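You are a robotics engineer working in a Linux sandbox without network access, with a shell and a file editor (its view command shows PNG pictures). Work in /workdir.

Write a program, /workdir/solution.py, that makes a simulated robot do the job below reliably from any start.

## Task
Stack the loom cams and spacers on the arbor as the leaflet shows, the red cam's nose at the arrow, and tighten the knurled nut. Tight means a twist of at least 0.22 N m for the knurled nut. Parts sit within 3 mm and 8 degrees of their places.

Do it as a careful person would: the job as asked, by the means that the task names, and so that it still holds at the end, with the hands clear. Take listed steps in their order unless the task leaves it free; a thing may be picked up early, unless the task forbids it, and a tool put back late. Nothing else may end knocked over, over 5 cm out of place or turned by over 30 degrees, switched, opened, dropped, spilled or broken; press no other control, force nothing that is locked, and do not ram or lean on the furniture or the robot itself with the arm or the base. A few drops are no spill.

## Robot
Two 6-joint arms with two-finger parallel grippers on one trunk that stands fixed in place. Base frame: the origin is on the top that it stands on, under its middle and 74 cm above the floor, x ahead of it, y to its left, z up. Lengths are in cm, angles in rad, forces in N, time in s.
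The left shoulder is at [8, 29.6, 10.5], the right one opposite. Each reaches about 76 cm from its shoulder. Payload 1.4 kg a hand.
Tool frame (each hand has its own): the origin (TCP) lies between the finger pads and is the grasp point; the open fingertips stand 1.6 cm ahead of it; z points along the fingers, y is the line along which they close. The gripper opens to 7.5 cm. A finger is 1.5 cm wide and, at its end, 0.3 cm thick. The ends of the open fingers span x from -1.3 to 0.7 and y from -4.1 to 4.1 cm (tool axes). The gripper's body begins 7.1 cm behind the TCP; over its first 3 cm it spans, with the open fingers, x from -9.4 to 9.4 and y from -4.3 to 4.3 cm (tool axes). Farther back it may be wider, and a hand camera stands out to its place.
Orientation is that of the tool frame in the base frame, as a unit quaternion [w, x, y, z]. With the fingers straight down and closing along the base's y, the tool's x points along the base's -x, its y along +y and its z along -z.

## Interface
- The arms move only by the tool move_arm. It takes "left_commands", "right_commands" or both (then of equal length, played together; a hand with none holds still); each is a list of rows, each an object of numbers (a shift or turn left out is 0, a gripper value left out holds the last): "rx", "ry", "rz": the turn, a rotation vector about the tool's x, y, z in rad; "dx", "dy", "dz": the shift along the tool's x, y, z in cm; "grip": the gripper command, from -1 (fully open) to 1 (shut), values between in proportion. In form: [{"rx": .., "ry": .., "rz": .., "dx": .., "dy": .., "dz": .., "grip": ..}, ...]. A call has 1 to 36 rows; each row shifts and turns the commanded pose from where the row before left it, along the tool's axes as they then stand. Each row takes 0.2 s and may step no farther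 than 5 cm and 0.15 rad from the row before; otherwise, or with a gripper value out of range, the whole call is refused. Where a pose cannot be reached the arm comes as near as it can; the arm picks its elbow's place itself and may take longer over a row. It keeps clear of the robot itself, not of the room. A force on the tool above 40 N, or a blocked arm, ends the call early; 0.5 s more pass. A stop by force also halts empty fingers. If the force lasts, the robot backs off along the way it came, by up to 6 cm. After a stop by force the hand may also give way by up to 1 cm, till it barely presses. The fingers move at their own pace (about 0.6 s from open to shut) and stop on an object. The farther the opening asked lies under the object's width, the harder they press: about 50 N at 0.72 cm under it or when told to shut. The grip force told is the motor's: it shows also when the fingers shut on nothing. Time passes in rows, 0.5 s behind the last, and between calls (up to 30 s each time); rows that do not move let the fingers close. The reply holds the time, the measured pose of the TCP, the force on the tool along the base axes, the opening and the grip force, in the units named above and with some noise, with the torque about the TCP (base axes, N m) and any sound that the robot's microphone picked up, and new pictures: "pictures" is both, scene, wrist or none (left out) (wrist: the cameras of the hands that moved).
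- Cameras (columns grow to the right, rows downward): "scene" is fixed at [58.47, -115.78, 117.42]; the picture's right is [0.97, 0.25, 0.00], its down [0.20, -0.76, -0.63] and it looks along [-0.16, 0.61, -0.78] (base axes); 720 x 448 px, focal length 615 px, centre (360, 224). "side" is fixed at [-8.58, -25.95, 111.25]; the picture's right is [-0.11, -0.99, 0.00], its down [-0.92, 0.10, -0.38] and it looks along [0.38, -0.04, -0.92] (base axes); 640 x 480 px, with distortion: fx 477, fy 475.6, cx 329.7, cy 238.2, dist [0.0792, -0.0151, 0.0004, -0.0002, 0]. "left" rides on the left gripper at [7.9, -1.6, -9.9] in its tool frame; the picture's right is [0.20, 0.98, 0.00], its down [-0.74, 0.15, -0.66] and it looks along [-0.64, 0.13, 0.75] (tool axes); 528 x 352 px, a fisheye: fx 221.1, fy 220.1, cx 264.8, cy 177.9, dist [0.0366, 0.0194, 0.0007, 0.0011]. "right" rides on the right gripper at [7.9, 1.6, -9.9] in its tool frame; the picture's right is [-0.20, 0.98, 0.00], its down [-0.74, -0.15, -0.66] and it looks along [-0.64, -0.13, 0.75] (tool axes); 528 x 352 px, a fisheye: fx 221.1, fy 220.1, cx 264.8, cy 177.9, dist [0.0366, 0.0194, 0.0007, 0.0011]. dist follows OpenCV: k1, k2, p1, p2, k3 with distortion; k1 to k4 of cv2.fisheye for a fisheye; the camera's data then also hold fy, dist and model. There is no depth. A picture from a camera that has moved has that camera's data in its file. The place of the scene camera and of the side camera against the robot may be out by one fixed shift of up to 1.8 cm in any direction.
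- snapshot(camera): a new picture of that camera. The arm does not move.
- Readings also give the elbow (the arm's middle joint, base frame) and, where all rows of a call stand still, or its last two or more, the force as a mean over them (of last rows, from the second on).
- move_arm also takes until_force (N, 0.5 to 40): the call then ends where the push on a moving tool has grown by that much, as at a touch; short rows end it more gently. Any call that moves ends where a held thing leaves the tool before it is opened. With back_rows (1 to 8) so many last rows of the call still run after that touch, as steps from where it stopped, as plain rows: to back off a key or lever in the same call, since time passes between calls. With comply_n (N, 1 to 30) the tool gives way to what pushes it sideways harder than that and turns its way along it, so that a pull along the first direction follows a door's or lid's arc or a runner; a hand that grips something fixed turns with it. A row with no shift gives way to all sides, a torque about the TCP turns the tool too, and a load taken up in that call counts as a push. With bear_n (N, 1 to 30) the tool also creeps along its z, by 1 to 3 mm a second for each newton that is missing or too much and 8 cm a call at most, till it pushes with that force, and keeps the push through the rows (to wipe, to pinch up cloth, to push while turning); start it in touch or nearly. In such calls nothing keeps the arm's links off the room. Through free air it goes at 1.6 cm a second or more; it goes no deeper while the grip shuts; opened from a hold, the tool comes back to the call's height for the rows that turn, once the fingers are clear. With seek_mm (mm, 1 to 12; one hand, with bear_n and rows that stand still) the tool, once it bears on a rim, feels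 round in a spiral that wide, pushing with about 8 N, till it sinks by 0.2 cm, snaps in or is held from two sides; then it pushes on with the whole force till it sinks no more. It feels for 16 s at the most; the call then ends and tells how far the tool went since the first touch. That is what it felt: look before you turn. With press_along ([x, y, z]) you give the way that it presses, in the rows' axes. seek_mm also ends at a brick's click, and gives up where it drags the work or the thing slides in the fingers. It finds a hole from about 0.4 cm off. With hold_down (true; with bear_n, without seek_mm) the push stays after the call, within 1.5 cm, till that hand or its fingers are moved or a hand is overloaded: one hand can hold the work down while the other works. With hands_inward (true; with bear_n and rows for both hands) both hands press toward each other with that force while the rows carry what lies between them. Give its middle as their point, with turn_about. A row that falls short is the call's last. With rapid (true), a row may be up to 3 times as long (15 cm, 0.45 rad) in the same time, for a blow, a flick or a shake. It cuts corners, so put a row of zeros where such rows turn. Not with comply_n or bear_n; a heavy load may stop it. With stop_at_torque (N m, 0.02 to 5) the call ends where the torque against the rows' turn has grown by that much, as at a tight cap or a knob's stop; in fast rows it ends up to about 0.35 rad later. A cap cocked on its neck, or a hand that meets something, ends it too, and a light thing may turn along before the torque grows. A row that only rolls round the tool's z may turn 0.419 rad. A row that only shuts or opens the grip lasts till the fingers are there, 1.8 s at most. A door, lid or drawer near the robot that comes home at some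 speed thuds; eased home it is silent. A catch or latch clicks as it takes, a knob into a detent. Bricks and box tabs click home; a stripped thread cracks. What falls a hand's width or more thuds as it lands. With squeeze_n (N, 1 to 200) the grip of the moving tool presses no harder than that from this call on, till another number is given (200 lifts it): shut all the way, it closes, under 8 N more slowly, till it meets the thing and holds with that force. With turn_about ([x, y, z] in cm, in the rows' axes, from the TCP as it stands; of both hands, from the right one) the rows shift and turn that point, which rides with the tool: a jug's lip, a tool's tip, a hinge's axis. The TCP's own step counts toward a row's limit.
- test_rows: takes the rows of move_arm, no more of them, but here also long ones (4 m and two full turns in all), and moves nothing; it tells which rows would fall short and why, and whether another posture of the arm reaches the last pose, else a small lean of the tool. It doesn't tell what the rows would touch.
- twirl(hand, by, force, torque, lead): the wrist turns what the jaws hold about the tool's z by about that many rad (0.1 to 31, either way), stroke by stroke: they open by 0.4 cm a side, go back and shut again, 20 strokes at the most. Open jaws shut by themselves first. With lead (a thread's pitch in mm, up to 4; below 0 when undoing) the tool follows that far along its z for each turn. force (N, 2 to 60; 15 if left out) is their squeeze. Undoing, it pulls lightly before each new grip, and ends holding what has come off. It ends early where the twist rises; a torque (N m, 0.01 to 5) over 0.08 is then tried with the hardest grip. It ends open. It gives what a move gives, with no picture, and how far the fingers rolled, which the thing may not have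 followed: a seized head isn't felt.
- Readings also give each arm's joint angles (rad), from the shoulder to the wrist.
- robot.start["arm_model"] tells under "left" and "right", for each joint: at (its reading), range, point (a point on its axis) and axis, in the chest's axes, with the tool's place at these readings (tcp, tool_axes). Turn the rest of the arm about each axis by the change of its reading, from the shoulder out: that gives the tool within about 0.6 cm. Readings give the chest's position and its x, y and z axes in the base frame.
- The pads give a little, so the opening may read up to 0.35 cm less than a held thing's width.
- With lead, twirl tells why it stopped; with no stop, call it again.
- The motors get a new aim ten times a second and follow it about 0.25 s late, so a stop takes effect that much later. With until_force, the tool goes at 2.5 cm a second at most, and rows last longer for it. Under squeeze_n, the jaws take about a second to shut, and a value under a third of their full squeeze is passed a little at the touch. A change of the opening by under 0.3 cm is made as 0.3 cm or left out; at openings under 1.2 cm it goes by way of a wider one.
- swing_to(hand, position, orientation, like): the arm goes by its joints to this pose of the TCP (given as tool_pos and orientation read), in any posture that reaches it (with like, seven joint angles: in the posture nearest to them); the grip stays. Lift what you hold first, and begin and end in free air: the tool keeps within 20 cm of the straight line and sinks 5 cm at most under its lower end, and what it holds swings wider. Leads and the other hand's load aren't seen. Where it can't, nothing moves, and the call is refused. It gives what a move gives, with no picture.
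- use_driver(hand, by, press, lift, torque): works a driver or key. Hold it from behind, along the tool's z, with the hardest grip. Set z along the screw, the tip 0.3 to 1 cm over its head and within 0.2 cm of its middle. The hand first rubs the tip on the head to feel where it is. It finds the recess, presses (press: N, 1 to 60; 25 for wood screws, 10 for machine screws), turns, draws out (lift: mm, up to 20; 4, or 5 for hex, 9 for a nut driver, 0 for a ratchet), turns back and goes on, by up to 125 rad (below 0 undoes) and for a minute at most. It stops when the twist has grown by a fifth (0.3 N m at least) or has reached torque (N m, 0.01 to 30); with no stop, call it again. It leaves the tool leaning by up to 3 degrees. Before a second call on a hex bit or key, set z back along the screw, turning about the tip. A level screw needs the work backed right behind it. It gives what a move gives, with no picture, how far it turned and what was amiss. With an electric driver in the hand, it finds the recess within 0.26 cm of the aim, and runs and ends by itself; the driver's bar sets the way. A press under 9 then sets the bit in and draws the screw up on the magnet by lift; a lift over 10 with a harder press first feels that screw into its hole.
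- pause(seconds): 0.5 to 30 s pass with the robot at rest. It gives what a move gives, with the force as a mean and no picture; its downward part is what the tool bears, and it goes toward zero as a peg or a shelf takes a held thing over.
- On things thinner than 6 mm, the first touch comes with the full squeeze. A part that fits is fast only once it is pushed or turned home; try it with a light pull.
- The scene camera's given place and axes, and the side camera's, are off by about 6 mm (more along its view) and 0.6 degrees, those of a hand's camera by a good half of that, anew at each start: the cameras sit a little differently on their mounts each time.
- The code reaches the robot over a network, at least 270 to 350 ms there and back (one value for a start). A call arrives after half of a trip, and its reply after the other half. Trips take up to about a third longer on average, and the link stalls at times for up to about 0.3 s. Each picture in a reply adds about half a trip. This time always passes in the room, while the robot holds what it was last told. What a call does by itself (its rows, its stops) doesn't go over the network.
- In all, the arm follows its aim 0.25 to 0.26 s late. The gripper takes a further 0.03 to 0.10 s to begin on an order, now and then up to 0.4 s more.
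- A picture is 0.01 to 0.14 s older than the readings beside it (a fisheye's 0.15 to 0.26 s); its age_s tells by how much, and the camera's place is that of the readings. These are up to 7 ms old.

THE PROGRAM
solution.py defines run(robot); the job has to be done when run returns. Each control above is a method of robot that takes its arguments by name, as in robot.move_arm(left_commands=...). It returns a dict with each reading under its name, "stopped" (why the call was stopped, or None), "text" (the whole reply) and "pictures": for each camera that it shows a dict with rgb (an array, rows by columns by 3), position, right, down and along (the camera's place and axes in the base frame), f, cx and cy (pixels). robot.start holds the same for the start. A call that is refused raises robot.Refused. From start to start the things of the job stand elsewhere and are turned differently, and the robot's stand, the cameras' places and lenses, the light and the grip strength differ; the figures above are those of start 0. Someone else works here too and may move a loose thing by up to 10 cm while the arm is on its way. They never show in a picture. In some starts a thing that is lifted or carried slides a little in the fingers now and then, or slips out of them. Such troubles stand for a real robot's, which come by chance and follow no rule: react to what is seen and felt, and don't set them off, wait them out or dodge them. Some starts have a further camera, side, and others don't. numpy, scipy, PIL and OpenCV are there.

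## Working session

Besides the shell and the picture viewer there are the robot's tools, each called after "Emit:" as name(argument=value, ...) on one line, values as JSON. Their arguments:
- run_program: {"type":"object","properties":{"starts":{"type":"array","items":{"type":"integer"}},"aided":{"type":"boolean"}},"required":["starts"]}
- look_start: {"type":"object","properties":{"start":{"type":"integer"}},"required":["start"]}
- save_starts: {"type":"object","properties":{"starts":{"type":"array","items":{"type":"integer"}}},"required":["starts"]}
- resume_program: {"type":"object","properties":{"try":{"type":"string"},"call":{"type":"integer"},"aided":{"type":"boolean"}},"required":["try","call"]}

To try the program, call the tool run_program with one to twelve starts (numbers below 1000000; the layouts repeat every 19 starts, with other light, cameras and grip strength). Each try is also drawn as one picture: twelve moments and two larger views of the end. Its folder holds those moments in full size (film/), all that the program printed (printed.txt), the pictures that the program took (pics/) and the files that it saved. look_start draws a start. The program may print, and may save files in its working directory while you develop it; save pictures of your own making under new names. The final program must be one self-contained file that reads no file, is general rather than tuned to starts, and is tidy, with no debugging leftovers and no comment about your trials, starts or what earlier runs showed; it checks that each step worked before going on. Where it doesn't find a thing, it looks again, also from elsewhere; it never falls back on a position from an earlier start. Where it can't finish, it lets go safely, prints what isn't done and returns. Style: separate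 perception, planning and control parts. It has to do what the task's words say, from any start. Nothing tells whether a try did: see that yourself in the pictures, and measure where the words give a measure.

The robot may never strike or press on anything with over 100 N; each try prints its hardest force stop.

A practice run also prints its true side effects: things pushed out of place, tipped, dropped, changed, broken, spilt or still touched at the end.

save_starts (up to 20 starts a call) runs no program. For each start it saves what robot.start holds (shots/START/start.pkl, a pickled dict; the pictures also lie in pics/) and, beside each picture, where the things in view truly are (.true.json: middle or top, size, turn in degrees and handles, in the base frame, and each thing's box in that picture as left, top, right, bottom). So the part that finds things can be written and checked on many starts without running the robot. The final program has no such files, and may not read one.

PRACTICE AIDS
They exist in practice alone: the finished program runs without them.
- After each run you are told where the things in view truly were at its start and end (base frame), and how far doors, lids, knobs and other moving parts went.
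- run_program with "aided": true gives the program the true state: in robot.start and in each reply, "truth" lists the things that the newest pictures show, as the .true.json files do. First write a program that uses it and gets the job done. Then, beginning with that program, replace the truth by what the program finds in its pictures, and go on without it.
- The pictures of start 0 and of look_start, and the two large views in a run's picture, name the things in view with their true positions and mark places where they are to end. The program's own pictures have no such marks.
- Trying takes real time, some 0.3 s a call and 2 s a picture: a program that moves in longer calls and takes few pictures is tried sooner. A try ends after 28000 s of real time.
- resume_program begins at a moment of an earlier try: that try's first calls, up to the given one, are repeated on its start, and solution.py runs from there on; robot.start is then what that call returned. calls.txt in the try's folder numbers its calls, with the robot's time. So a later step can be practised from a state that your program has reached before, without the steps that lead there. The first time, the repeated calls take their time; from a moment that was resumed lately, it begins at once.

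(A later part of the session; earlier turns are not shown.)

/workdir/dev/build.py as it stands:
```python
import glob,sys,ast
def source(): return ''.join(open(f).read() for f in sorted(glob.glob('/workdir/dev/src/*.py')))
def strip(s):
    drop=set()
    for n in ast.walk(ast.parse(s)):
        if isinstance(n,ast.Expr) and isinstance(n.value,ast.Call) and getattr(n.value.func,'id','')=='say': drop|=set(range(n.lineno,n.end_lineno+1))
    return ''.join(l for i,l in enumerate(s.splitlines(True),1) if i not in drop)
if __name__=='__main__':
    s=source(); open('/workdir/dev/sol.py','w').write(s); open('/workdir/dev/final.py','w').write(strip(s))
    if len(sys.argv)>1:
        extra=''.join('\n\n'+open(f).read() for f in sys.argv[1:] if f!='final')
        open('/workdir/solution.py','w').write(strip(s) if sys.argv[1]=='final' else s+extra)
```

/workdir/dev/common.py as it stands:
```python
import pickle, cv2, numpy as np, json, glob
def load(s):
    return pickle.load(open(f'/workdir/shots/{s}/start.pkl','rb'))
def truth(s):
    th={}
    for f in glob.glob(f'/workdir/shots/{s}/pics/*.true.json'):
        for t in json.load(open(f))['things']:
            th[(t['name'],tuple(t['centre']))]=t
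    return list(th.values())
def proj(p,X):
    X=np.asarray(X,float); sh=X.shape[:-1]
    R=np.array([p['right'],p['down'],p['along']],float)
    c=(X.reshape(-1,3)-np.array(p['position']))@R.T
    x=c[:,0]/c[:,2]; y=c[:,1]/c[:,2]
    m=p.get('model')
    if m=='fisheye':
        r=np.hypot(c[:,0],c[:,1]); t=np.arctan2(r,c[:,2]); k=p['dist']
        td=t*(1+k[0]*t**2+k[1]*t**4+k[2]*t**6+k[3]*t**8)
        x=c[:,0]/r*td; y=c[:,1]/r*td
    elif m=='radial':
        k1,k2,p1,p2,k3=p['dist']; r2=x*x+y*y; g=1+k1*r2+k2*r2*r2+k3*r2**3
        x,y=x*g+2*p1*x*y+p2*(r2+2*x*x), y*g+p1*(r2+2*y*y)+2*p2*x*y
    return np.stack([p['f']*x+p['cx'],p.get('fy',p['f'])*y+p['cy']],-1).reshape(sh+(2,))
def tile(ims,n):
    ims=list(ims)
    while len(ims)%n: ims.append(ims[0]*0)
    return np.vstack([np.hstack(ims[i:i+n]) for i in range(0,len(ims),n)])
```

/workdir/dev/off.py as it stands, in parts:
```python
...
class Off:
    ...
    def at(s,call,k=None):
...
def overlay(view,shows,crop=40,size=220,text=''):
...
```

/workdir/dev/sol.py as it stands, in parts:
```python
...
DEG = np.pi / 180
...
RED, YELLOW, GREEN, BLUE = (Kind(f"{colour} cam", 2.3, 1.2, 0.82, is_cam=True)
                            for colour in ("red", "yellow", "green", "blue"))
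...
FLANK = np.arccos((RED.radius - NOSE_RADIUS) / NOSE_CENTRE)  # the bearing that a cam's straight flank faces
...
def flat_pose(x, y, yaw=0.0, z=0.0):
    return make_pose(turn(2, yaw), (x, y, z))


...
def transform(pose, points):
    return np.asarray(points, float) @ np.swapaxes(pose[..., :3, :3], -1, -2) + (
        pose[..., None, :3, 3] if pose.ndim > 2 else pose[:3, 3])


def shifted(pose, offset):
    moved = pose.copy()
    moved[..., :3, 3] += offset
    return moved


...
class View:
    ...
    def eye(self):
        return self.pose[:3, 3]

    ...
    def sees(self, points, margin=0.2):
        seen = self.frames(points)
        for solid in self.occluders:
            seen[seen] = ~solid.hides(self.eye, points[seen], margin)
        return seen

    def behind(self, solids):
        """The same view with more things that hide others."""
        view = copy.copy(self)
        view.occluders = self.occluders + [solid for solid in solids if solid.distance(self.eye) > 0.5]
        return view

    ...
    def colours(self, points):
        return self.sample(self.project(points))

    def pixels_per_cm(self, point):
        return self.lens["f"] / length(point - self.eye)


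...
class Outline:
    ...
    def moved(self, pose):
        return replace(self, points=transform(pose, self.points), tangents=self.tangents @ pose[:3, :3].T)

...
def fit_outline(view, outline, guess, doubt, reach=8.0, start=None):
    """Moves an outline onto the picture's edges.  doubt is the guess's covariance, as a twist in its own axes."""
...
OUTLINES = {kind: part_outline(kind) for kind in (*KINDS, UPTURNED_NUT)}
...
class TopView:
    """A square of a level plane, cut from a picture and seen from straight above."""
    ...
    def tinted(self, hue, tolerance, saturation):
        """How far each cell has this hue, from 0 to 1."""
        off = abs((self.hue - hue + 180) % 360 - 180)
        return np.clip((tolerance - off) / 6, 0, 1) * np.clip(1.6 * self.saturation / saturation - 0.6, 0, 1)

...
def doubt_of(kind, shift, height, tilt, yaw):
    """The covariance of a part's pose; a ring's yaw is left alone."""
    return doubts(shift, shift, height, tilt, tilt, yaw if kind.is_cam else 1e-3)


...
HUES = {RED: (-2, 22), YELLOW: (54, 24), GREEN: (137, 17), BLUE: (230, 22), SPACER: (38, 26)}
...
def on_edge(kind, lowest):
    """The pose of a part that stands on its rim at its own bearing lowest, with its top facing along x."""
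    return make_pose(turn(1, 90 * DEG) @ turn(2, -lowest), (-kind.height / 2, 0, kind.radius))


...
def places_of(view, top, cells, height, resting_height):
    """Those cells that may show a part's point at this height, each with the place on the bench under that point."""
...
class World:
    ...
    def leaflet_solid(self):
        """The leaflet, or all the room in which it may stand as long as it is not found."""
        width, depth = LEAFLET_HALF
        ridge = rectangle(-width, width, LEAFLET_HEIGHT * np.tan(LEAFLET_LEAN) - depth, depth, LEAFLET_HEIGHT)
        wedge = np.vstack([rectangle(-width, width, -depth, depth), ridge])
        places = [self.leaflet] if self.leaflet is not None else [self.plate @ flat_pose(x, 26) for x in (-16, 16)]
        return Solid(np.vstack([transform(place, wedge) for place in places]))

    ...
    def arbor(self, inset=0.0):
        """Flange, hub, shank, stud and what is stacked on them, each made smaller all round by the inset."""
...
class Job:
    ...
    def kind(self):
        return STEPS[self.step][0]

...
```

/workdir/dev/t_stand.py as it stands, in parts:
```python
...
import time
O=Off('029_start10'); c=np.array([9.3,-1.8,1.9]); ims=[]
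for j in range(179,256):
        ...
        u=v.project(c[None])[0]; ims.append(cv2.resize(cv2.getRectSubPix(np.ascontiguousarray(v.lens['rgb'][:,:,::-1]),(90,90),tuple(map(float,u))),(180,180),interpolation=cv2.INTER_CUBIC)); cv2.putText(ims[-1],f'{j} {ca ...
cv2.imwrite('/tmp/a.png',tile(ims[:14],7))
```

```bash
cd /workdir; cat dev/src/d_plan.py; cat dev/src/e_ctl.py
```

```text
LEEWAY = 0.045  # what a joint keeps in hand for its play
SAFE_HEIGHT = 22  # at which a hand passes over the arbor
JOINT_SWEEP = np.array([40, 35, 30, 22, 18, 12])  # about how far the hand moves for a rad of each joint


def hand_down(yaw, pitch):
    """Fingers down with the camera behind the bearing yaw, then pitched: above zero the camera rises."""
    return turn(2, yaw) @ np.diag([-1.0, 1, -1]) @ turn(1, pitch)


def leaned(model, poses, tool_in_pose, most):
    """Angles for the tool at poses @ tool_in_pose, and by how much each pose has to lean for the wrist to get there."""
    leans = np.linspace(0, most, 9)
    sideways = np.cross(poses[..., :3, 3] - model.nominal.base, (0, 0, 1))
    turns = np.multiply.outer(leans, sideways / length(sideways)[..., None])
    angles = model.angles(displaced(poses, np.concatenate([0 * turns, turns], -1)) @ tool_in_pose)
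    leeway = model.nominal.leeway(angles)
    best = np.minimum(leeway, LEEWAY).argmax(0)
    return np.take_along_axis(angles, best[None, ..., None], 0)[0], leans[best]


def part_spheres(kind, in_tool):
    """Spheres round a held part, in the tool's frame."""
    radius = kind.height / 2 + 0.1
    centres = rim(kind, kind.height / 2, radius - 0.1)[::4]
    return np.c_[transform(in_tool, centres), np.full(len(centres), radius)]


def plan_path(model, start, goal, spheres, obstacles, rng, margin=2.0):
    """Corners of a path in joint space that keeps the margin, save near ends that are closer than that themselves."""
    end_rooms = model.clearance(np.array([start, goal]), spheres, obstacles)
    if not end_rooms[1] > 0:
        raise Trouble(f"there is no room for the {model.hand} arm where it should go")

    def clear(angles):
        needed = [room - 0.15 + 0.15 * length((angles - end) * JOINT_SWEEP)
                  for room, end in zip(end_rooms, (start, goal))]
        return model.clearance(angles, spheres, obstacles) > np.minimum(np.minimum(*needed), margin)

    def joined(a, b):
        return clear(np.linspace(a, b, 2 + int(length((b - a) * JOINT_SWEEP) / 1.0))).all()

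    if joined(start, goal):
        return np.array([start, goal])
    exits = model.angles(np.array([shifted(model.tool(end), step) for end in (start, goal)
                                   for step in rng.normal(0, 3, (25, 3)) + (0, 0, 4)]))
    for scatter in (0.25, 0.45, 0.8):
        share = rng.uniform(-0.1, 1.1, (600, 1)).clip(0, 1)
        nodes = start + share * (goal - start) + scatter * rng.normal(0, (0.7, 1, 1, 1, 0.3, 1), (600, 6))
        nodes = np.vstack([exits, nodes])
        nodes = nodes[model.nominal.leeway(nodes) > LEEWAY]
        nodes = np.vstack([start, goal, nodes[clear(nodes)][:130]])
        costs, tested = length((nodes[:, None] - nodes) * JOINT_SWEEP) + 6, set()
        for _ in range(500):
            before, route = dijkstra(costs, indices=1, return_predecessors=True)[1], [0]
            if before[0] < 0:
                break
            while route[-1] != 1:
                route.append(before[route[-1]])
            for a, b in zip(route, route[1:]):
                if (a, b) not in tested and not joined(nodes[a], nodes[b]):
                    costs[a, b] = costs[b, a] = np.inf
                    break
                tested.add((a, b))
            else:
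                return nodes[route]
    raise Trouble(f"there is no free way for the {model.hand} arm")


def plan_look(model, now, target, distance, directions, spheres, obstacles, rng):
    """A cost and angles at which a hand's camera sees the target from about one of the directions, or None."""
    count = 1500
    rotations = hand_down(rng.uniform(-np.pi, np.pi, count), rng.uniform(-50, 25, count) * DEG)
    aside, stretch = rng.uniform(12, 26, count) * DEG, rng.uniform(1, 1.5, count)
    sight = np.c_[-np.sin(aside), np.full(count, 0.1 * model.nominal.side), np.cos(aside)]
    in_tool = model.mount[:3, 3] + sight * (distance * stretch)[:, None]
    tools = make_pose(rotations, target - np.einsum("nij,nj->ni", rotations, in_tool))
    angles, eyes = model.angles(tools), (tools @ model.mount)[:, :3, 3]
    slant = np.arccos(np.clip(np.inner(eyes - target, directions).max(1) / length(eyes - target), -1, 1))
    costs = 4 * slant ** 2 + 2 * (stretch - 1) + length((angles - now) * JOINT_SWEEP) / 60 + model.setback_costs(angles)
    usable = np.flatnonzero(model.nominal.leeway(angles) > 2 * LEEWAY)
    usable = usable[model.clearance(angles[usable], spheres, obstacles) > 2.5]
    spots = target + arc(2.0, pieces=6)
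    for i in usable[np.argsort(costs[usable])]:
        if not any(solid.hides(eyes[i], spots, 0).any() for solid in obstacles if solid.distance(spots).min() > 0):
            return costs[i], angles[i]
    return None


def drawn_in(model, azimuths, radius=25, pitch=-25 * DEG):
    """Angles at which the hand stands near the arm's foot, well above the table."""
    positions = model.nominal.base * (1, 1, 0) + radius * bearing(azimuths) + SAFE_HEIGHT * UP
    return model.nominal.angles(make_pose(hand_down(azimuths, pitch), positions))


def plan_rest(model, now, spheres, obstacles, plate):
    """Angles at which an arm stands drawn in and turned away from the plate."""
    azimuths = np.arange(-100, 101, 10) * DEG
    angles = drawn_in(model, azimuths)
    costs = abs(azimuths - now[0]) - np.minimum(gap(model.tool(angles), plate), 45) / 3
    return angles[(costs - 5 * model.clearance(angles, spheres, obstacles)).argmin()]


@dataclass
class Grasp:
    """A way to take a part: the arm, the tool's pose in the part's frame, and how far the fingers open."""
    model: ArmModel
    pose: np.ndarray
    opening: float


class GraspPlanner:
    """Chooses how to take a step's part so that it can go on the arbor, if need be by way of another spot."""
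    PITCHES = np.array([0, 12, -12, 24, -24, -33, -42]) * DEG
    READY = 4.5  # how far above a grasp the fingers begin their descent
    TIP_ROOM = 0.15  # how far the fingertips stay above a part's underside
    DETOUR = 4.0  # the cost of setting a part down and taking it anew

    def __init__(self, world, step, obstacles, rng):
        """obstacles lists, for each arm's model, all that is in its way but the table and the part itself."""
        self.world, self.step, self.kind, self.obstacles, self.rng = world, step, STEPS[step][0], obstacles, rng
        yaws = np.add.outer((0, 180), (0, -16, 16)).ravel() if self.kind.is_cam else np.arange(0, 360, 15)
        self.yaws, self.pitches = (grid.ravel() for grid in np.meshgrid(yaws * DEG, self.PITCHES))
        rotations = hand_down(self.yaws, self.pitches)
        lowest = (rotations @ np.array([(0.7, 0, FINGERTIP), (-0.6, 0, FINGERTIP - 0.2)]).T)[:, 2].min(1)
        pads = rotations @ (0.05, 0, 0.85)
        self.poses = make_pose(rotations, np.c_[-pads[:, :2], self.TIP_ROOM - lowest])
        self.arbor_costs = {model: self.costs_at_arbor(model, self.poses) for model in obstacles}
        if not self.kind.is_cam:
            self.arbor_costs = {model: np.repeat(costs.reshape(-1, len(yaws)).min(1), len(yaws))
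                                for model, costs in self.arbor_costs.items()}

    @staticmethod
    def posture_costs(model, angles):
        """Fine work is hard near a joint's end and with the elbow nearly straight."""
        leeway = model.nominal.leeway(angles)
        costs = np.clip(1 - leeway / 0.25, 0, 1) ** 2 + (np.clip(60 * DEG - angles[:, 2], 0, 1) / (20 * DEG)) ** 2
        return np.where(leeway > LEEWAY - 0.01, costs + model.setback_costs(angles), np.inf)

    def room(self, model, angles, opening, wanted):
        room = np.zeros(len(angles))
        room[wanted] = model.clearance(angles[wanted], model.hand_spheres(opening), self.obstacles[model])
        return room

    def costs_at_arbor(self, model, poses):
        """The cost of putting the part on the arbor with the tool at each of these poses in its frame."""
        world, pitches = self.world, np.arcsin(poses[:, 2, 0])
        costs = (pitches / np.where(pitches < 0, 12 * DEG, 20 * DEG)) ** 2
        if self.kind is NUT:
            costs[abs(pitches) > 5 * DEG] = np.inf
        for z in (STUD_TOP + 2, STUD_TOP + 0.4, SHANK_TOP):
            places = np.tile(world.place(self.step, z), (len(poses), 1, 1))
            angles, leans = leaned(model, places, poses, lean_allowed(z))
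            costs += (leans / lean_allowed(z)) ** 2 + self.posture_costs(model, angles) / 3
        angles = model.angles(world.place(self.step) @ poses)
        costs += self.posture_costs(model, angles) / 3
        return costs + 0.7 * (self.room(model, angles, FULL_OPENING, np.isfinite(costs)) < 0.1)

    def costs_on_table(self, model, tools, wanted=True):
        """For each wanted pose of the tool, the cost of taking or leaving the part with it, and the opening to use."""
        width = 2 * self.kind.radius
        low, high = model.angles(tools), model.angles(raised(tools, self.READY))
        costs = (np.arcsin(tools[:, 2, 0]) / (22 * DEG)) ** 2
        costs += self.posture_costs(model, low) + self.posture_costs(model, high) / 2
        wanted = wanted & np.isfinite(costs)
        rooms = [np.minimum(self.room(model, low, opening, wanted), self.room(model, high, opening, wanted) - 0.4)
                 for opening in (width + 2, width + 1)]
        wide, narrow = (np.where(room > 0.15, 3 * np.clip(1 - room / 1.8, 0, 1) ** 2, np.inf) for room in rooms)
        return costs + np.minimum(wide, narrow + 0.8), width + np.where(wide < narrow + 0.8, 2, 1)

    def direct(self, part_pose):
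        """The cost of the best grasp that takes the part from this pose to the arbor, and that grasp."""
        options = []
        for model, at_arbor in self.arbor_costs.items():
            costs, openings = self.costs_on_table(model, part_pose @ self.poses, np.isfinite(at_arbor))
            i = (costs + at_arbor).argmin()
            options.append((costs[i] + at_arbor[i], Grasp(model, self.poses[i], openings[i])))
        return cheapest(options)

    def free_spots(self, count=120):
        """Poses in which the part would lie free on the bench, not far from the arbor."""
        spots = self.world.plate @ make_pose(turn(2, self.rng.uniform(-np.pi, np.pi, 8 * count)),
                                             self.rng.uniform((-32, -26, 0), (32, 20, 0), (8 * count, 3)))
        outlines = transform(spots, rim(self.kind, 0.5))
        room = np.min([solid.distance(outlines).min(1) for solids in self.obstacles.values() for solid in solids], 0)
        return spots[room > 2.5][:count]

    def choose(self, part):
        """A grasp (None if there is none), and the pose in which to set the part down on the way, if it has to be."""
        if part.askew:
            return None, None
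        cost, grasp, spot = self.plan_upending(part.pose) if part.kind is UPTURNED_NUT else self.plan_taking(part.pose)
        return grasp if np.isfinite(cost) else None, spot

    def plan_taking(self, part_pose):
        least, grasp = self.direct(part_pose)
        by_way_of = None
        if least > self.DETOUR + 1:
            taking = {model: self.costs_on_table(model, part_pose @ self.poses) for model in self.obstacles}
            for spot in self.free_spots():
                onward = self.DETOUR + self.direct(spot)[0] + gap(spot, part_pose) / 60
                for model, (costs, openings) in taking.items():
                    if onward + costs.min() < least:
                        leaving = self.costs_on_table(model, spot @ self.poses, np.isfinite(costs))[0]
                        costs = costs + leaving / 2 + onward
                        i = costs.argmin()
                        if costs[i] < least:
                            least, grasp, by_way_of = costs[i], Grasp(model, self.poses[i], openings[i]), spot
        return least, grasp, by_way_of

    def plan_upending(self, part_pose):
        """A cost, a steeply pitched grasp, and the pose in which that grasp can stand the part on its edge."""
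        options = []
        for model in self.obstacles:
            costs, openings = self.costs_on_table(model, part_pose @ self.poses, self.pitches == self.PITCHES.min())
            i = costs.argmin()
            on_edge = make_pose(turn(1, 82 * DEG), (0, 0, self.kind.radius)) @ flat_pose(0, 0, -self.yaws[i])
            cost, spot = self.plan_set_down(model, self.poses[i], part_pose, on_edge)
            options.append((costs[i] + cost, Grasp(model, self.poses[i], openings[i]), spot))
        return cheapest(options)

    def plan_set_down(self, model, hold, near, attitude=np.eye(4)):
        """A cost and a free place for the part in this attitude, when the tool holds it at this pose in its frame."""
        spots = self.free_spots(240) @ attitude
        costs = self.costs_on_table(model, spots @ hold)[0] + gap(spots, near) / 30
        return costs.min(), spots[costs.argmin()]

    def topplings(self, part):
        """Pushes that tip over a part that stands on its edge, the nut so that it lands upright if that is known."""
        high_up = part.middle + 0.4 * self.kind.radius * UP
        for sign in (1,) if part.kind is UPTURNED_NUT else (1, -1):
            forward = sign * part.pose[:3, 2] * (1, 1, 0)
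            yield 0.0, high_up - 2.9 * forward, [5.5 * forward]

    def drags(self, part):
        """Pushes with the fingertips in its bore that slide a part clear of what it leans on or lies close to."""
        solids = sum(self.obstacles.values(), [])
        mouth = transform(part.pose, (0, 0, self.kind.height))
        lift = self.kind.radius * np.sin(tilt_of(part.pose))
        flat = flat_pose(*mouth[:2], yaw_of(part.pose), mouth[2] - lift - self.kind.height)
        for shift in np.vstack([distance * bearing(np.arange(0, 360, 20) * DEG) for distance in (4, 7)]):
            outlines = transform(flat, rim(self.kind, 0.5)) + np.linspace(0, shift, 8)[:, None]
            rooms = np.min([solid.distance(outlines).min(1) for solid in solids], 0)
            if rooms.min() > min(rooms[0], 0.5) - 0.05:
                tools = shifted(flat, shift) @ self.poses
                taking = min(self.costs_on_table(model, tools)[0].min() for model in self.obstacles)
                way = [(0, 0, -1.2), shift - (0, 0, 1.2 + lift)]
                yield taking + length(shift) / 3 - min(rooms[-1], 3), mouth + (0, 0, 0.6), way

    def plan_shove(self, part):
        """For a part that cannot be gripped as it lies: where the shut fingers begin, and their way from there."""
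        options = []
        for cost, tips, way in self.topplings(part) if part.stands else self.drags(part):
            tools = flat_pose(*tips[:2], yaw_of(part.pose), tips[2] - self.TIP_ROOM) @ self.poses
            for model in self.obstacles:
                costs = cost + (self.pitches / (15 * DEG)) ** 2
                for offset in ((0, 0, self.READY), (0, 0, 0), way[-1] + (0, 0, 0.6)):
                    angles = model.angles(shifted(tools, offset))
                    costs = costs + self.posture_costs(model, angles)
                    costs = costs + np.where(self.room(model, angles, 0, np.isfinite(costs)) > 0.3, 0, np.inf)
                options.append((costs.min(), Grasp(model, inverse(part.pose) @ tools[costs.argmin()], 0), way))
        if not any(np.isfinite(option[0]) for option in options):
            raise Trouble(f"no hand can get at the {self.kind.name} where it lies")
        return cheapest(options)[1:]


def cheapest(options):
    return min(options, key=lambda option: option[0])


def lean_allowed(z):
    """How far a part may lean with its underside at this height on or over the arbor."""
    return np.interp(z, (SHANK_TOP, STUD_TOP + 0.4, STUD_TOP + 2), (2 * DEG, 10 * DEG, 22 * DEG))


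# ======================================================================================================================
# CONTROL
# ======================================================================================================================

class Arm:
    """Drives one soft arm.

    Friction holds each joint anywhere within some play about its command.  The rows take up that play whenever a
    joint turns back, and what error is left is read and made good by further calls.
    """
    STEP_KEYS = ("dx", "dy", "dz", "rx", "ry", "rz")
    MOST_STRAIN = 4.0  # a tool that stays farther than this from its command is held back by something

    def __init__(self, robot, hand):
        self.robot, self.hand, self.model = robot, hand, ArmModel(robot.start, hand)
        self.play = np.array([0.006, 0.017, 0.013, 0.010, 0.012, 0.012])
        self.slack = np.zeros(6)  # where in its play each joint's command stands, from -1 to 1
        self.load = None  # the held Part, with its pose in the tool's frame
        self.rest = None  # the angles at which it is out of the way
        self.read(robot.start)
        self.aim, self.command = self.angles, self.reading

    def read(self, reply):
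        self.angles = self.model.nominal.from_readings(reply[f"{self.hand}_joint angles"])
        self.opening, self.squeeze = reply[f"{self.hand}_gripper_width"], reply[f"{self.hand}_gripper_force"]
        self.reading, self.torque = read_pose(reply, self.hand), reply[f"{self.hand}_ft_torque"][2]
        return reply

    @property
    def tool(self):
        return self.model.tool(self.angles)

    @property
    def parked(self):
        return self.rest is None or abs(self.angles - self.rest).max() < 0.1

    def spheres(self):
        held = [part_spheres(self.load.kind, self.load.pose)] if self.load else []
        return np.vstack([self.model.hand_spheres(self.opening)] + held)

    def solids(self):
        return self.model.solids(self.angles, self.opening)

    def solids_at_rest(self):
        return self.model.solids(self.rest, FULL_OPENING)

    def load_solids(self):
        return [part_solid(self.load.kind, self.tool @ self.load.pose)] if self.load else []

    def send(self, rows):
        """Plays rows, and keeps track of the pose that they leave the robot commanded to."""
        try:
            reply = self.read(self.robot.move_arm(**{f"{self.hand}_commands": rows}))
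        except self.robot.Refused as refusal:
            raise Trouble(f"the {self.hand} arm refused to move: {refusal}") from refusal
        for row in rows:
            self.command = self.command @ displaced(np.eye(4), [row.get(key, 0) for key in self.STEP_KEYS])
        if reply["stopped"] or "out of reach" in reply["text"]:
            self.aim, self.slack, self.command = self.angles, np.zeros(6), self.reading
            self.model.setbacks += [] if reply["stopped"] else [self.angles]
            raise Trouble(f"the {self.hand} arm stopped short: {reply['stopped'] or 'out of reach'}")

    def rows_through(self, poses):
        steps = twist_between(np.eye(4), inverse(poses[:-1]) @ poses[1:])
        return [dict(zip(self.STEP_KEYS, map(float, step))) for step in steps]

    def rows(self, path):
        """The rows that lead from the aim through a path of angles, and the slack at their end."""
        slack, commands = self.slack, [self.aim + self.play * self.slack]
        for before, angles in zip([self.aim, *path], path):
            slack = np.clip(slack + (angles - before) / 0.001, -1, 1)
            command = angles + self.play * slack
            step = twist_between(*self.model.nominal.tool([commands[-1], command]))
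            count = 1 + int(max(length(step[:3]) / 4.5, length(step[3:]) / 0.14))
            commands += list(np.linspace(commands[-1], command, count + 1)[1:])
        return self.rows_through(self.model.nominal.tool(commands)), slack

    def follow(self, path):
        """Plays a path of angles, one a row, and waits for the arm to come to rest."""
        rows, slack = self.rows([*path, path[-1]])
        for first in range(0, len(rows), 36):
            self.send(rows[first:first + 36])
        self.aim, self.slack = path[-1], slack
        strain = twist_between(self.command, self.reading)
        if length(strain[:3]) > self.MOST_STRAIN:
            self.send(self.rows_through(displaced(self.command, np.outer(np.linspace(0, 0.85, 8), strain))))
            self.aim, self.slack = self.angles, np.zeros(6)
            raise Trouble(f"the {self.hand} arm is held back by something")

    def swing(self, corners, pace=2.6):
        """The path from the aim by way of corners in joint space, easing into and out of each leg."""
        legs = []
        for a, b in zip([self.aim, *corners], corners):
            at_full_pace = max(length((b - a) * JOINT_SWEEP) / pace, abs(b - a).sum() / 0.09)
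            count = 1 + int(at_full_pace + 1.5 * min(1, abs(b - a).max() / 0.1))
            ramp = np.minimum(np.minimum(np.arange(count), np.arange(count)[::-1]) + 1, 2.5).cumsum()
            legs.append(a + np.outer(ramp / ramp[-1], b - a))
        return np.vstack(legs)

    def line(self, tool, pace=0.6):
        """The path from the aim straight to a pose of the tool."""
        self.within_reach(self.model.angles(tool))
        start = self.model.tool(self.aim)
        twist = twist_between(start, tool)
        count = 1 + int(max(length(twist[:3]) / pace, length(twist[3:]) / 0.06))
        return self.within_reach(self.model.angles(displaced(start, np.outer(np.arange(1, count + 1) / count, twist))))

    def within_reach(self, angles):
        if np.isnan(angles).any() or self.model.nominal.leeway(angles).min() < -0.03:
            raise Trouble(f"the {self.hand} arm cannot reach where it should")
        low, high = self.model.nominal.limits
        return np.clip(angles, low + 0.03, high - 0.03)

    def reach(self, tool, tolerance=0.15, calls=4, pace=0.6):
        """Goes straight to a pose in free air, and corrects till the readings agree with it."""
        goal = self.within_reach(self.model.angles(tool))
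        for _ in range(calls):
            miss = twist_between(self.tool, self.model.tool(goal))
            if length(miss[:3]) < tolerance and length(miss[3:]) < tolerance / 6:
                return
            self.aim, before, slack = self.angles, self.angles, self.slack
            self.follow(self.line(self.model.tool(goal), pace))
            self.learn_play(goal - before, self.angles - before, self.slack - slack)

    def push(self, tool, pace=0.3):
        """Goes straight towards a pose where something may be in the way; returns by how much it stays above it."""
        self.follow(self.line(tool, pace))
        return self.tool[2, 3] - self.model.tool(self.aim)[2, 3]

    def learn_play(self, asked, made, slack_change):
        moved, turned_back = made * np.sign(asked) > 0.001, (abs(slack_change) > 1.5) & (abs(asked) < 0.08)
        self.play = np.clip(self.play + 0.15 * turned_back * np.sign(asked) * (asked - made), 0.002, 0.03)
        self.slack = self.slack * np.where(~moved & (abs(asked) > 0.002), 0.75, 1)

    def set_opening(self, opening):
        self.send([{"grip": float(np.clip(1 - 2 * opening / FULL_OPENING, -1, 1))}, {"dx": 0.0}])

    def holds(self, kind):
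        return -0.45 < self.opening - 2 * kind.radius < 0.3 and self.squeeze > 8
```

```bash
cd /workdir/dev; export OMP_NUM_THREADS=1 OPENBLAS_NUM_THREADS=1; python build.py; cat > t_stand2.py <<'E'
from off import *
O=Off('029_start10'); c=np.array([9.3,-1.8,1.9]); ims=[]
for j in (186,187,254,255,190,195,205):
    v=O.at(j); W=O.J.world; v=v.behind(W.arbor()[2:]+([W.leaflet_solid()] if W.leaflet is not None else []))
    centre,half=(v.eye,26) if v.on_hand else (W.plate[:3,3],62)
    top=TopView(v,centre,half,1.2,0.2); kind=YELLOW
    n,lab,stats,mid=cv2.connectedComponentsWithStats(np.uint8(top.tinted(*HUES[kind],0.5)>0.5))
    print(j,'eye',v.eye.round(0),'col',v.colours(c[None]), 'sees',v.sees(c[None]))
    for s,m in zip(stats[1:],mid[1:]):
        p=top.points[int(m[1]),int(m[0])]
        if s[4]*.04>0.5: print('   blob',p,s[4]*.04)
    cells=[(int(r),int(cc)) for (cc,r),s in zip(mid,stats) if 4<s[4]*.04<70]
    doubt = doubt_of(kind, 0.6, 0.45, 0.02, 0.3) if v.on_hand else doubt_of(kind, 0.6, 1e-3, 1e-4, 0.3)
    for _,place in places_of(v,top,cells,2.0,W.resting_height):
        ray=v.eye-place[:3,3]; fits=[]
        for flank, aside in itertools.product((FLANK, -FLANK), np.arange(-66, 67, 22) * DEG):
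            stance = on_edge(kind, flank)
            stance = shifted(stance, -transform(stance, (1.0, 0, kind.height)) * (1, 1, 0))
            guess = place @ flat_pose(0, 0, np.arctan2(ray[1], ray[0]) + aside)
            fit = fit_outline(v, OUTLINES[kind].moved(stance), guess, doubt, 0.6 * v.pixels_per_cm(guess[:3, 3]))
            fits.append(replace(fit, pose=fit.pose @ stance))
        f=max(fits,key=lambda f:f.support); print('   place',place[:3,3],[round(f.support,2) for f in fits],f.in_sight,f.pose[:3,2])
        ims.append(overlay(v,[(OUTLINES[kind],f.pose)],30,300,str(j)))
if ims: cv2.imwrite('/tmp/a.png',tile(ims[:8],4))
E
python t_stand2.py
```

```text
186 eye [-52.  89.  91.] col [[0.71 0.71 0.7 ]] sees [ True]
   blob [-19.82 -53.17   1.2 ] 0.52
   blob [-15.82 -52.77   1.2 ] 1.8800000000000001
   blob [-19.22 -50.17   1.2 ] 1.56
   blob [-16.22 -50.17   1.2 ] 1.32
   blob [-26.42 -49.97   1.2 ] 1.36
   blob [-21.42 -48.37   1.2 ] 3.16
   blob [-17.22 -48.37   1.2 ] 0.52
   blob [-15.62 -46.17   1.2 ] 2.32
   blob [-23.22 -45.77   1.2 ] 0.56
   blob [-23.02 -43.37   1.2 ] 0.6
   blob [-21.62 -43.17   1.2 ] 1.16
   blob [-23.42 -41.37   1.2 ] 0.64
   blob [-16.42 -40.97   1.2 ] 0.52
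   blob [-18.82 -38.97   1.2 ] 0.88
   blob [-24.62 -38.57   1.2 ] 0.6
   blob [-19.22 -36.77   1.2 ] 1.24
   blob [-15.42 -36.77   1.2 ] 0.6
   blob [-25.22 -33.77   1.2 ] 1.44
   blob [-20.02 -33.57   1.2 ] 0.56
   blob [-24.22 -32.97   1.2 ] 0.6
   blob [-18.42 -30.77   1.2 ] 2.56
   blob [-22.82 -25.77   1.2 ] 1.52
   blob [-21.22 -26.37   1.2 ] 0.56
   blob [ 8.18 -6.37  1.2 ] 15.52
   blob [-15.82  -8.57   1.2 ] 0.52
   blob [-15.82  -6.97   1.2 ] 1.68
   blob [54.18 -5.17  1.2 ] 4.64
   blob [-18.42  -0.97   1.2 ] 0.8
   blob [-15.02   9.63   1.2 ] 0.92
   blob [-16.62  10.03   1.2 ] 0.6
   blob [-15.42  16.63   1.2 ] 1.04
   blob [-23.22  23.43   1.2 ] 0.72
   blob [16.78 25.43  1.2 ] 5.72
   blob [-22.22  27.43   1.2 ] 0.6
   blob [39.18 29.83  1.2 ] 9.68
   blob [-20.42  33.43   1.2 ] 2.12
   blob [-18.22  34.43   1.2 ] 1.28
   blob [-18.62  38.03   1.2 ] 0.76
   blob [-16.22  38.43   1.2 ] 0.6
   blob [-16.82  39.63   1.2 ] 1.36
   place [38.36 30.36  0.  ] [np.float64(0.47), np.float64(0.44), np.float64(0.24), np.float64(0.21), np.float64(0.38), np.float64(0.39), np.float64(0.35), np.float64(0.29), np.float64(0.35), np.float64(0.33), np.float64(0.17), np.float64(0.43), np.float64(0.43), np.float64(0.43)] 1.0 [-0.08  1.    0.  ]
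187 eye [-52.  89.  91.] col [[0.71 0.71 0.7 ]] sees [ True]
   blob [-22.22 -53.17   1.2 ] 0.52
   blob [-16.22 -52.57   1.2 ] 1.04
   blob [-22.02 -51.37   1.2 ] 0.76
   blob [-25.62 -50.77   1.2 ] 0.52
   blob [-26.22 -49.77   1.2 ] 0.76
   blob [-20.82 -48.37   1.2 ] 3.04
   blob [-18.62 -49.17   1.2 ] 0.76
   blob [-16.02 -49.17   1.2 ] 0.8
   blob [-15.62 -46.17   1.2 ] 2.0
   blob [-23.02 -46.17   1.2 ] 0.96
   blob [-23.02 -43.97   1.2 ] 1.44
   blob [-21.82 -42.77   1.2 ] 1.44
   blob [-19.02 -37.57   1.2 ] 4.24
   blob [-24.62 -38.57   1.2 ] 0.6
   blob [-15.22 -36.97   1.2 ] 0.76
   blob [-24.82 -33.37   1.2 ] 0.64
   blob [-23.82 -32.37   1.2 ] 1.0
   blob [-16.62 -32.37   1.2 ] 0.8
   blob [-18.02 -31.17   1.2 ] 2.08
   blob [-22.62 -31.17   1.2 ] 0.6
   blob [-20.02 -21.97   1.2 ] 0.68
   blob [ 8.18 -6.37  1.2 ] 15.56
   blob [-15.62  -7.77   1.2 ] 1.0
   blob [54.18 -4.97  1.2 ] 4.6000000000000005
   blob [-22.62  14.03   1.2 ] 0.52
   blob [-23.42  23.23   1.2 ] 0.6
   blob [16.78 25.23  1.2 ] 5.96
   blob [-23.22  26.83   1.2 ] 0.84
   blob [38.98 29.83  1.2 ] 9.8
   blob [-21.02  32.43   1.2 ] 0.68
   blob [-17.82  32.63   1.2 ] 0.64
   blob [-18.42  34.03   1.2 ] 1.28
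   blob [-17.02  38.63   1.2 ] 2.68
   place [38.16 30.36  0.  ] [np.float64(0.46), np.float64(0.44), np.float64(0.25), np.float64(0.18), np.float64(0.26), np.float64(0.39), np.float64(0.38), np.float64(0.25), np.float64(0.35), np.float64(0.35), np.float64(0.32), np.float64(0.25), np.float64(0.43), np.float64(0.44)] 1.0 [-0.08  1.    0.  ]
254 eye [-52.  89.  91.] col [[0.7  0.7  0.69]] sees [ True]
   blob [-25.62 -51.37   1.2 ] 2.8000000000000003
   blob [-22.22 -52.97   1.2 ] 0.52
   blob [-15.82 -52.57   1.2 ] 2.2
   blob [-27.02 -50.37   1.2 ] 0.64
   blob [-36.02 -49.97   1.2 ] 0.52
   blob [-16.42 -49.57   1.2 ] 2.64
   blob [-21.62 -47.97   1.2 ] 1.12
   blob [-16.02 -47.97   1.2 ] 0.88
   blob [-15.82 -45.57   1.2 ] 1.72
   blob [-22.62 -43.37   1.2 ] 2.68
   blob [-17.62 -42.97   1.2 ] 1.72
   blob [-25.62 -42.97   1.2 ] 0.6
   blob [-16.02 -40.37   1.2 ] 1.0
   blob [-19.02 -38.17   1.2 ] 4.92
   blob [-17.62 -35.97   1.2 ] 0.64
   blob [-24.02 -32.97   1.2 ] 3.7600000000000002
   blob [-16.22 -33.97   1.2 ] 0.96
   blob [-22.82 -33.97   1.2 ] 0.6
   blob [-20.62 -33.37   1.2 ] 0.56
   blob [-18.22 -31.77   1.2 ] 4.8
   blob [-20.42 -26.17   1.2 ] 3.16
   blob [-23.02 -24.37   1.2 ] 0.64
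   blob [-20.02 -22.17   1.2 ] 0.76
   blob [ 8.18 -6.37  1.2 ] 15.6
   blob [-15.62  -7.17   1.2 ] 2.56
   blob [53.98 -4.97  1.2 ] 4.76
   blob [-15.42   9.63   1.2 ] 1.2
   blob [-21.22  10.43   1.2 ] 0.76
   blob [-27.42  12.43   1.2 ] 0.52
   blob [-25.62  14.43   1.2 ] 0.68
   blob [-20.22  14.23   1.2 ] 0.56
   blob [-18.42  14.23   1.2 ] 0.68
   blob [-17.22  14.63   1.2 ] 0.84
   blob [-15.82  16.23   1.2 ] 0.56
   blob [-23.42  23.23   1.2 ] 1.68
   blob [16.78 25.23  1.2 ] 5.68
   blob [39.18 29.83  1.2 ] 10.120000000000001
   blob [-18.42  30.23   1.2 ] 0.76
   blob [-18.22  33.83   1.2 ] 1.84
   blob [-20.42  33.83   1.2 ] 1.76
   blob [-18.82  35.63   1.2 ] 0.76
   blob [-18.82  37.63   1.2 ] 0.52
   blob [-16.82  38.63   1.2 ] 2.7600000000000002
   place [38.36 30.36  0.  ] [np.float64(0.43), np.float64(0.44), np.float64(0.26), np.float64(0.19), np.float64(0.36), np.float64(0.39), np.float64(0.35), np.float64(0.19), np.float64(0.36), np.float64(0.36), np.float64(0.17), np.float64(0.43), np.float64(0.43), np.float64(0.43)] 1.0 [-0.11  0.99 -0.  ]
255 eye [-52.  89.  91.] col [[0.73 0.74 0.72]] sees [ True]
   blob [-21.81 -52.55   1.2 ] 0.6
   blob [-28.61 -51.55   1.2 ] 0.76
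   blob [-26.41 -50.35   1.2 ] 1.28
   blob [-25.21 -51.35   1.2 ] 0.56
   blob [-21.61 -48.75   1.2 ] 4.16
   blob [-19.01 -50.15   1.2 ] 2.84
   blob [-16.41 -49.75   1.2 ] 2.24
   blob [-22.81 -43.95   1.2 ] 3.44
   blob [-17.41 -43.95   1.2 ] 1.04
   blob [-15.41 -43.95   1.2 ] 1.48
   blob [-16.81 -40.75   1.2 ] 0.72
   blob [-15.61 -40.75   1.2 ] 0.52
   blob [-18.41 -37.55   1.2 ] 3.8000000000000003
   blob [-19.61 -38.35   1.2 ] 0.56
   blob [-24.41 -37.55   1.2 ] 1.04
   blob [-15.41 -36.55   1.2 ] 0.8
   blob [-17.61 -31.55   1.2 ] 4.8
   blob [-24.21 -33.15   1.2 ] 1.72
   blob [-19.81 -32.75   1.2 ] 0.76
   blob [-21.01 -27.55   1.2 ] 1.48
   blob [-20.21 -26.15   1.2 ] 1.28
   blob [-23.81 -25.35   1.2 ] 0.64
   blob [-21.81 -25.15   1.2 ] 1.8
   blob [-23.21 -20.75   1.2 ] 1.04
   blob [ 8.19 -6.35  1.2 ] 15.6
   blob [-16.61  -6.75   1.2 ] 0.6
   blob [-15.41  -6.95   1.2 ] 0.52
   blob [54.19 -5.15  1.2 ] 4.72
   blob [-18.61  -0.95   1.2 ] 0.76
   blob [-16.21  -0.95   1.2 ] 0.56
   blob [-16.81   6.25   1.2 ] 0.52
   blob [-18.41   7.05   1.2 ] 0.6
   blob [-15.01   9.25   1.2 ] 0.68
   blob [-17.01  10.05   1.2 ] 0.68
   blob [-16.01  16.45   1.2 ] 0.92
   blob [-23.21  22.85   1.2 ] 1.96
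   blob [16.79 25.25  1.2 ] 6.4
   blob [-23.61  26.45   1.2 ] 0.52
   blob [-22.61  27.05   1.2 ] 0.72
   blob [39.19 29.85  1.2 ] 9.96
   blob [-17.61  30.85   1.2 ] 1.2
   blob [-20.21  32.05   1.2 ] 0.68
   blob [-18.81  33.65   1.2 ] 1.6400000000000001
   blob [-18.21  34.65   1.2 ] 0.72
   blob [-17.81  38.85   1.2 ] 1.6
   blob [-16.21  38.65   1.2 ] 0.88
   place [38.37 30.37  0.  ] [np.float64(0.44), np.float64(0.42), np.float64(0.25), np.float64(0.18), np.float64(0.4), np.float64(0.39), np.float64(0.38), np.float64(0.28), np.float64(0.35), np.float64(0.35), np.float64(0.18), np.float64(0.42), np.float64(0.43), np.float64(0.43)] 1.0 [-0.08  1.    0.  ]
190 eye [ 34. -21.  10.] col [[0.66 0.57 0.4 ]] sees [ True]
   blob [10.64 -2.57  1.2 ] 27.52
195 eye [39. 10. 24.] col [[0.75 0.57 0.1 ]] sees [ True]
   blob [18.7  8.2  1.2] 8.96
   blob [56.9 11.2  1.2] 1.0
   blob [50.3 12.6  1.2] 1.08
   blob [56.9 15.2  1.2] 0.8
   blob [18.1 25.6  1.2] 4.08
   blob [41.1 30.4  1.2] 9.72
205 eye [38. -9. 25.] col [[0.5  0.43 0.22]] sees [ True]
```

```bash
cd /workdir/dev; cat t_leaf2.py; echo; cat t_lf.py; cat e8.py; ls ../runs | tail -30; df -h /workdir | tail -1; du -sh ../runs
```

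```text
from off import *
import time
TR={'028_start10':(55.4,18.5,-89),'028_start14':(58.9,10.2,-90),'028_start9':(60.1,4.3,-96),'028_start25':(50.5,-3.7,-138)}
for run,tr in TR.items():
    O=Off(run); first=[n[0] for n in O.N if n[1]=='state'][0]; O.at(first); out=[]; t=time.time(); cnt=0
    for j in range(1,first+50):
        n,k,r=O.log[j]
        if not r.get('pictures') or 'scene' in r['pictures']: continue
        if j>=first: v=O.at(j)
        else:
            last=[r for _,_,r in O.log[:j+1] if 'left_joint angles' in r][-1]
            for a in O.J.cell.arms: a.read(last)
            v=O.J.cell.view(*list(r['pictures'].items())[0])
        W=O.J.world; pose,m=find_leaflet(v,W.plate@flat_pose(0,31),(22,10,16*DEG)); cnt+=1
        out.append(f'{j}{list(r["pictures"])[0][0]}:{m:.2f}/{length(pose[:2,3]-tr[:2]):.1f}/{yaw_of(pose)/DEG-tr[2]:.0f}')
    print(run,first,f'{(time.time()-t)/cnt:.1f}s',' '.join(out))

from off import *
O=Off('029_start13'); O.at(35); C=O.J.cell; W=O.J.world; print('est',W.leaflet[:2,3],yaw_of(W.leaflet)/DEG,'plate',W.plate[:2,3])
T=World(W.plate,flat_pose(54.6,3.5,-131*DEG)); L=T.leaflet_solid()
for j in [*range(1,10),*range(149,155),*range(689,697)]:
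    n,k,r=O.log[j]
    if j>35: O.at(j); 
    if n!='move_arm': print(j,n); continue
    a=C.arm(list(k)[0].split('_')[0]); prev=[r for _,_,r in O.log[:j] if 'left_joint angles' in r][-1]; a.read(prev); cmd=a.reading; A=[]
    for row in list(k.values())[0]:
        cmd=cmd@displaced(np.eye(4),[row.get(x,0) for x in Arm.STEP_KEYS]); A.append(a.model.nominal.angles(cmd))
    A=np.array(A); a.read(r); sp=a.spheres(); d=L.distance(transform(a.model.tool(A),sp[:,:3]))-sp[:,3]; i,s=np.unravel_index(d.argmin(),d.shape)
    print(j,a.hand,len(A),'clear',a.model.clearance(A,sp,[L]).min().round(2),'est',a.model.clearance(A,sp,[W.leaflet_solid()]).min().round(2),'row',i,'sphere',sp[s],'in leaflet',transform(inverse(T.leaflet)@a.model.tool(A[i]),sp[s,:3]),r['stopped'])
real_run=run; real_init=Job.__init__
def init(s,robot):
    global JOB
    real_init(s,robot); JOB=s
Job.__init__=init
def run(robot):
    robot.start['pictures'].pop('side',None)
    R=Recorder(robot)
    try: real_run(R)
    except Exception: print(traceback.format_exc()[-600:])
    print('calls',len(R.log)); R.save()
025_start11
025_start12
025_start13
025_start14
025_start15
025_start17
025_start3
025_start7
025_start8
025_start9
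026_start12
026_start18
026_start3
026_start8
028_start10
028_start13
028_start14
028_start16
028_start2
028_start20
028_start23
028_start24
028_start25
028_start37
028_start7
028_start9
029_start10
029_start13
029_start14
029_start9
/dev/vda        252G  2.9G   79G   4% /
1.3G	../runs
```

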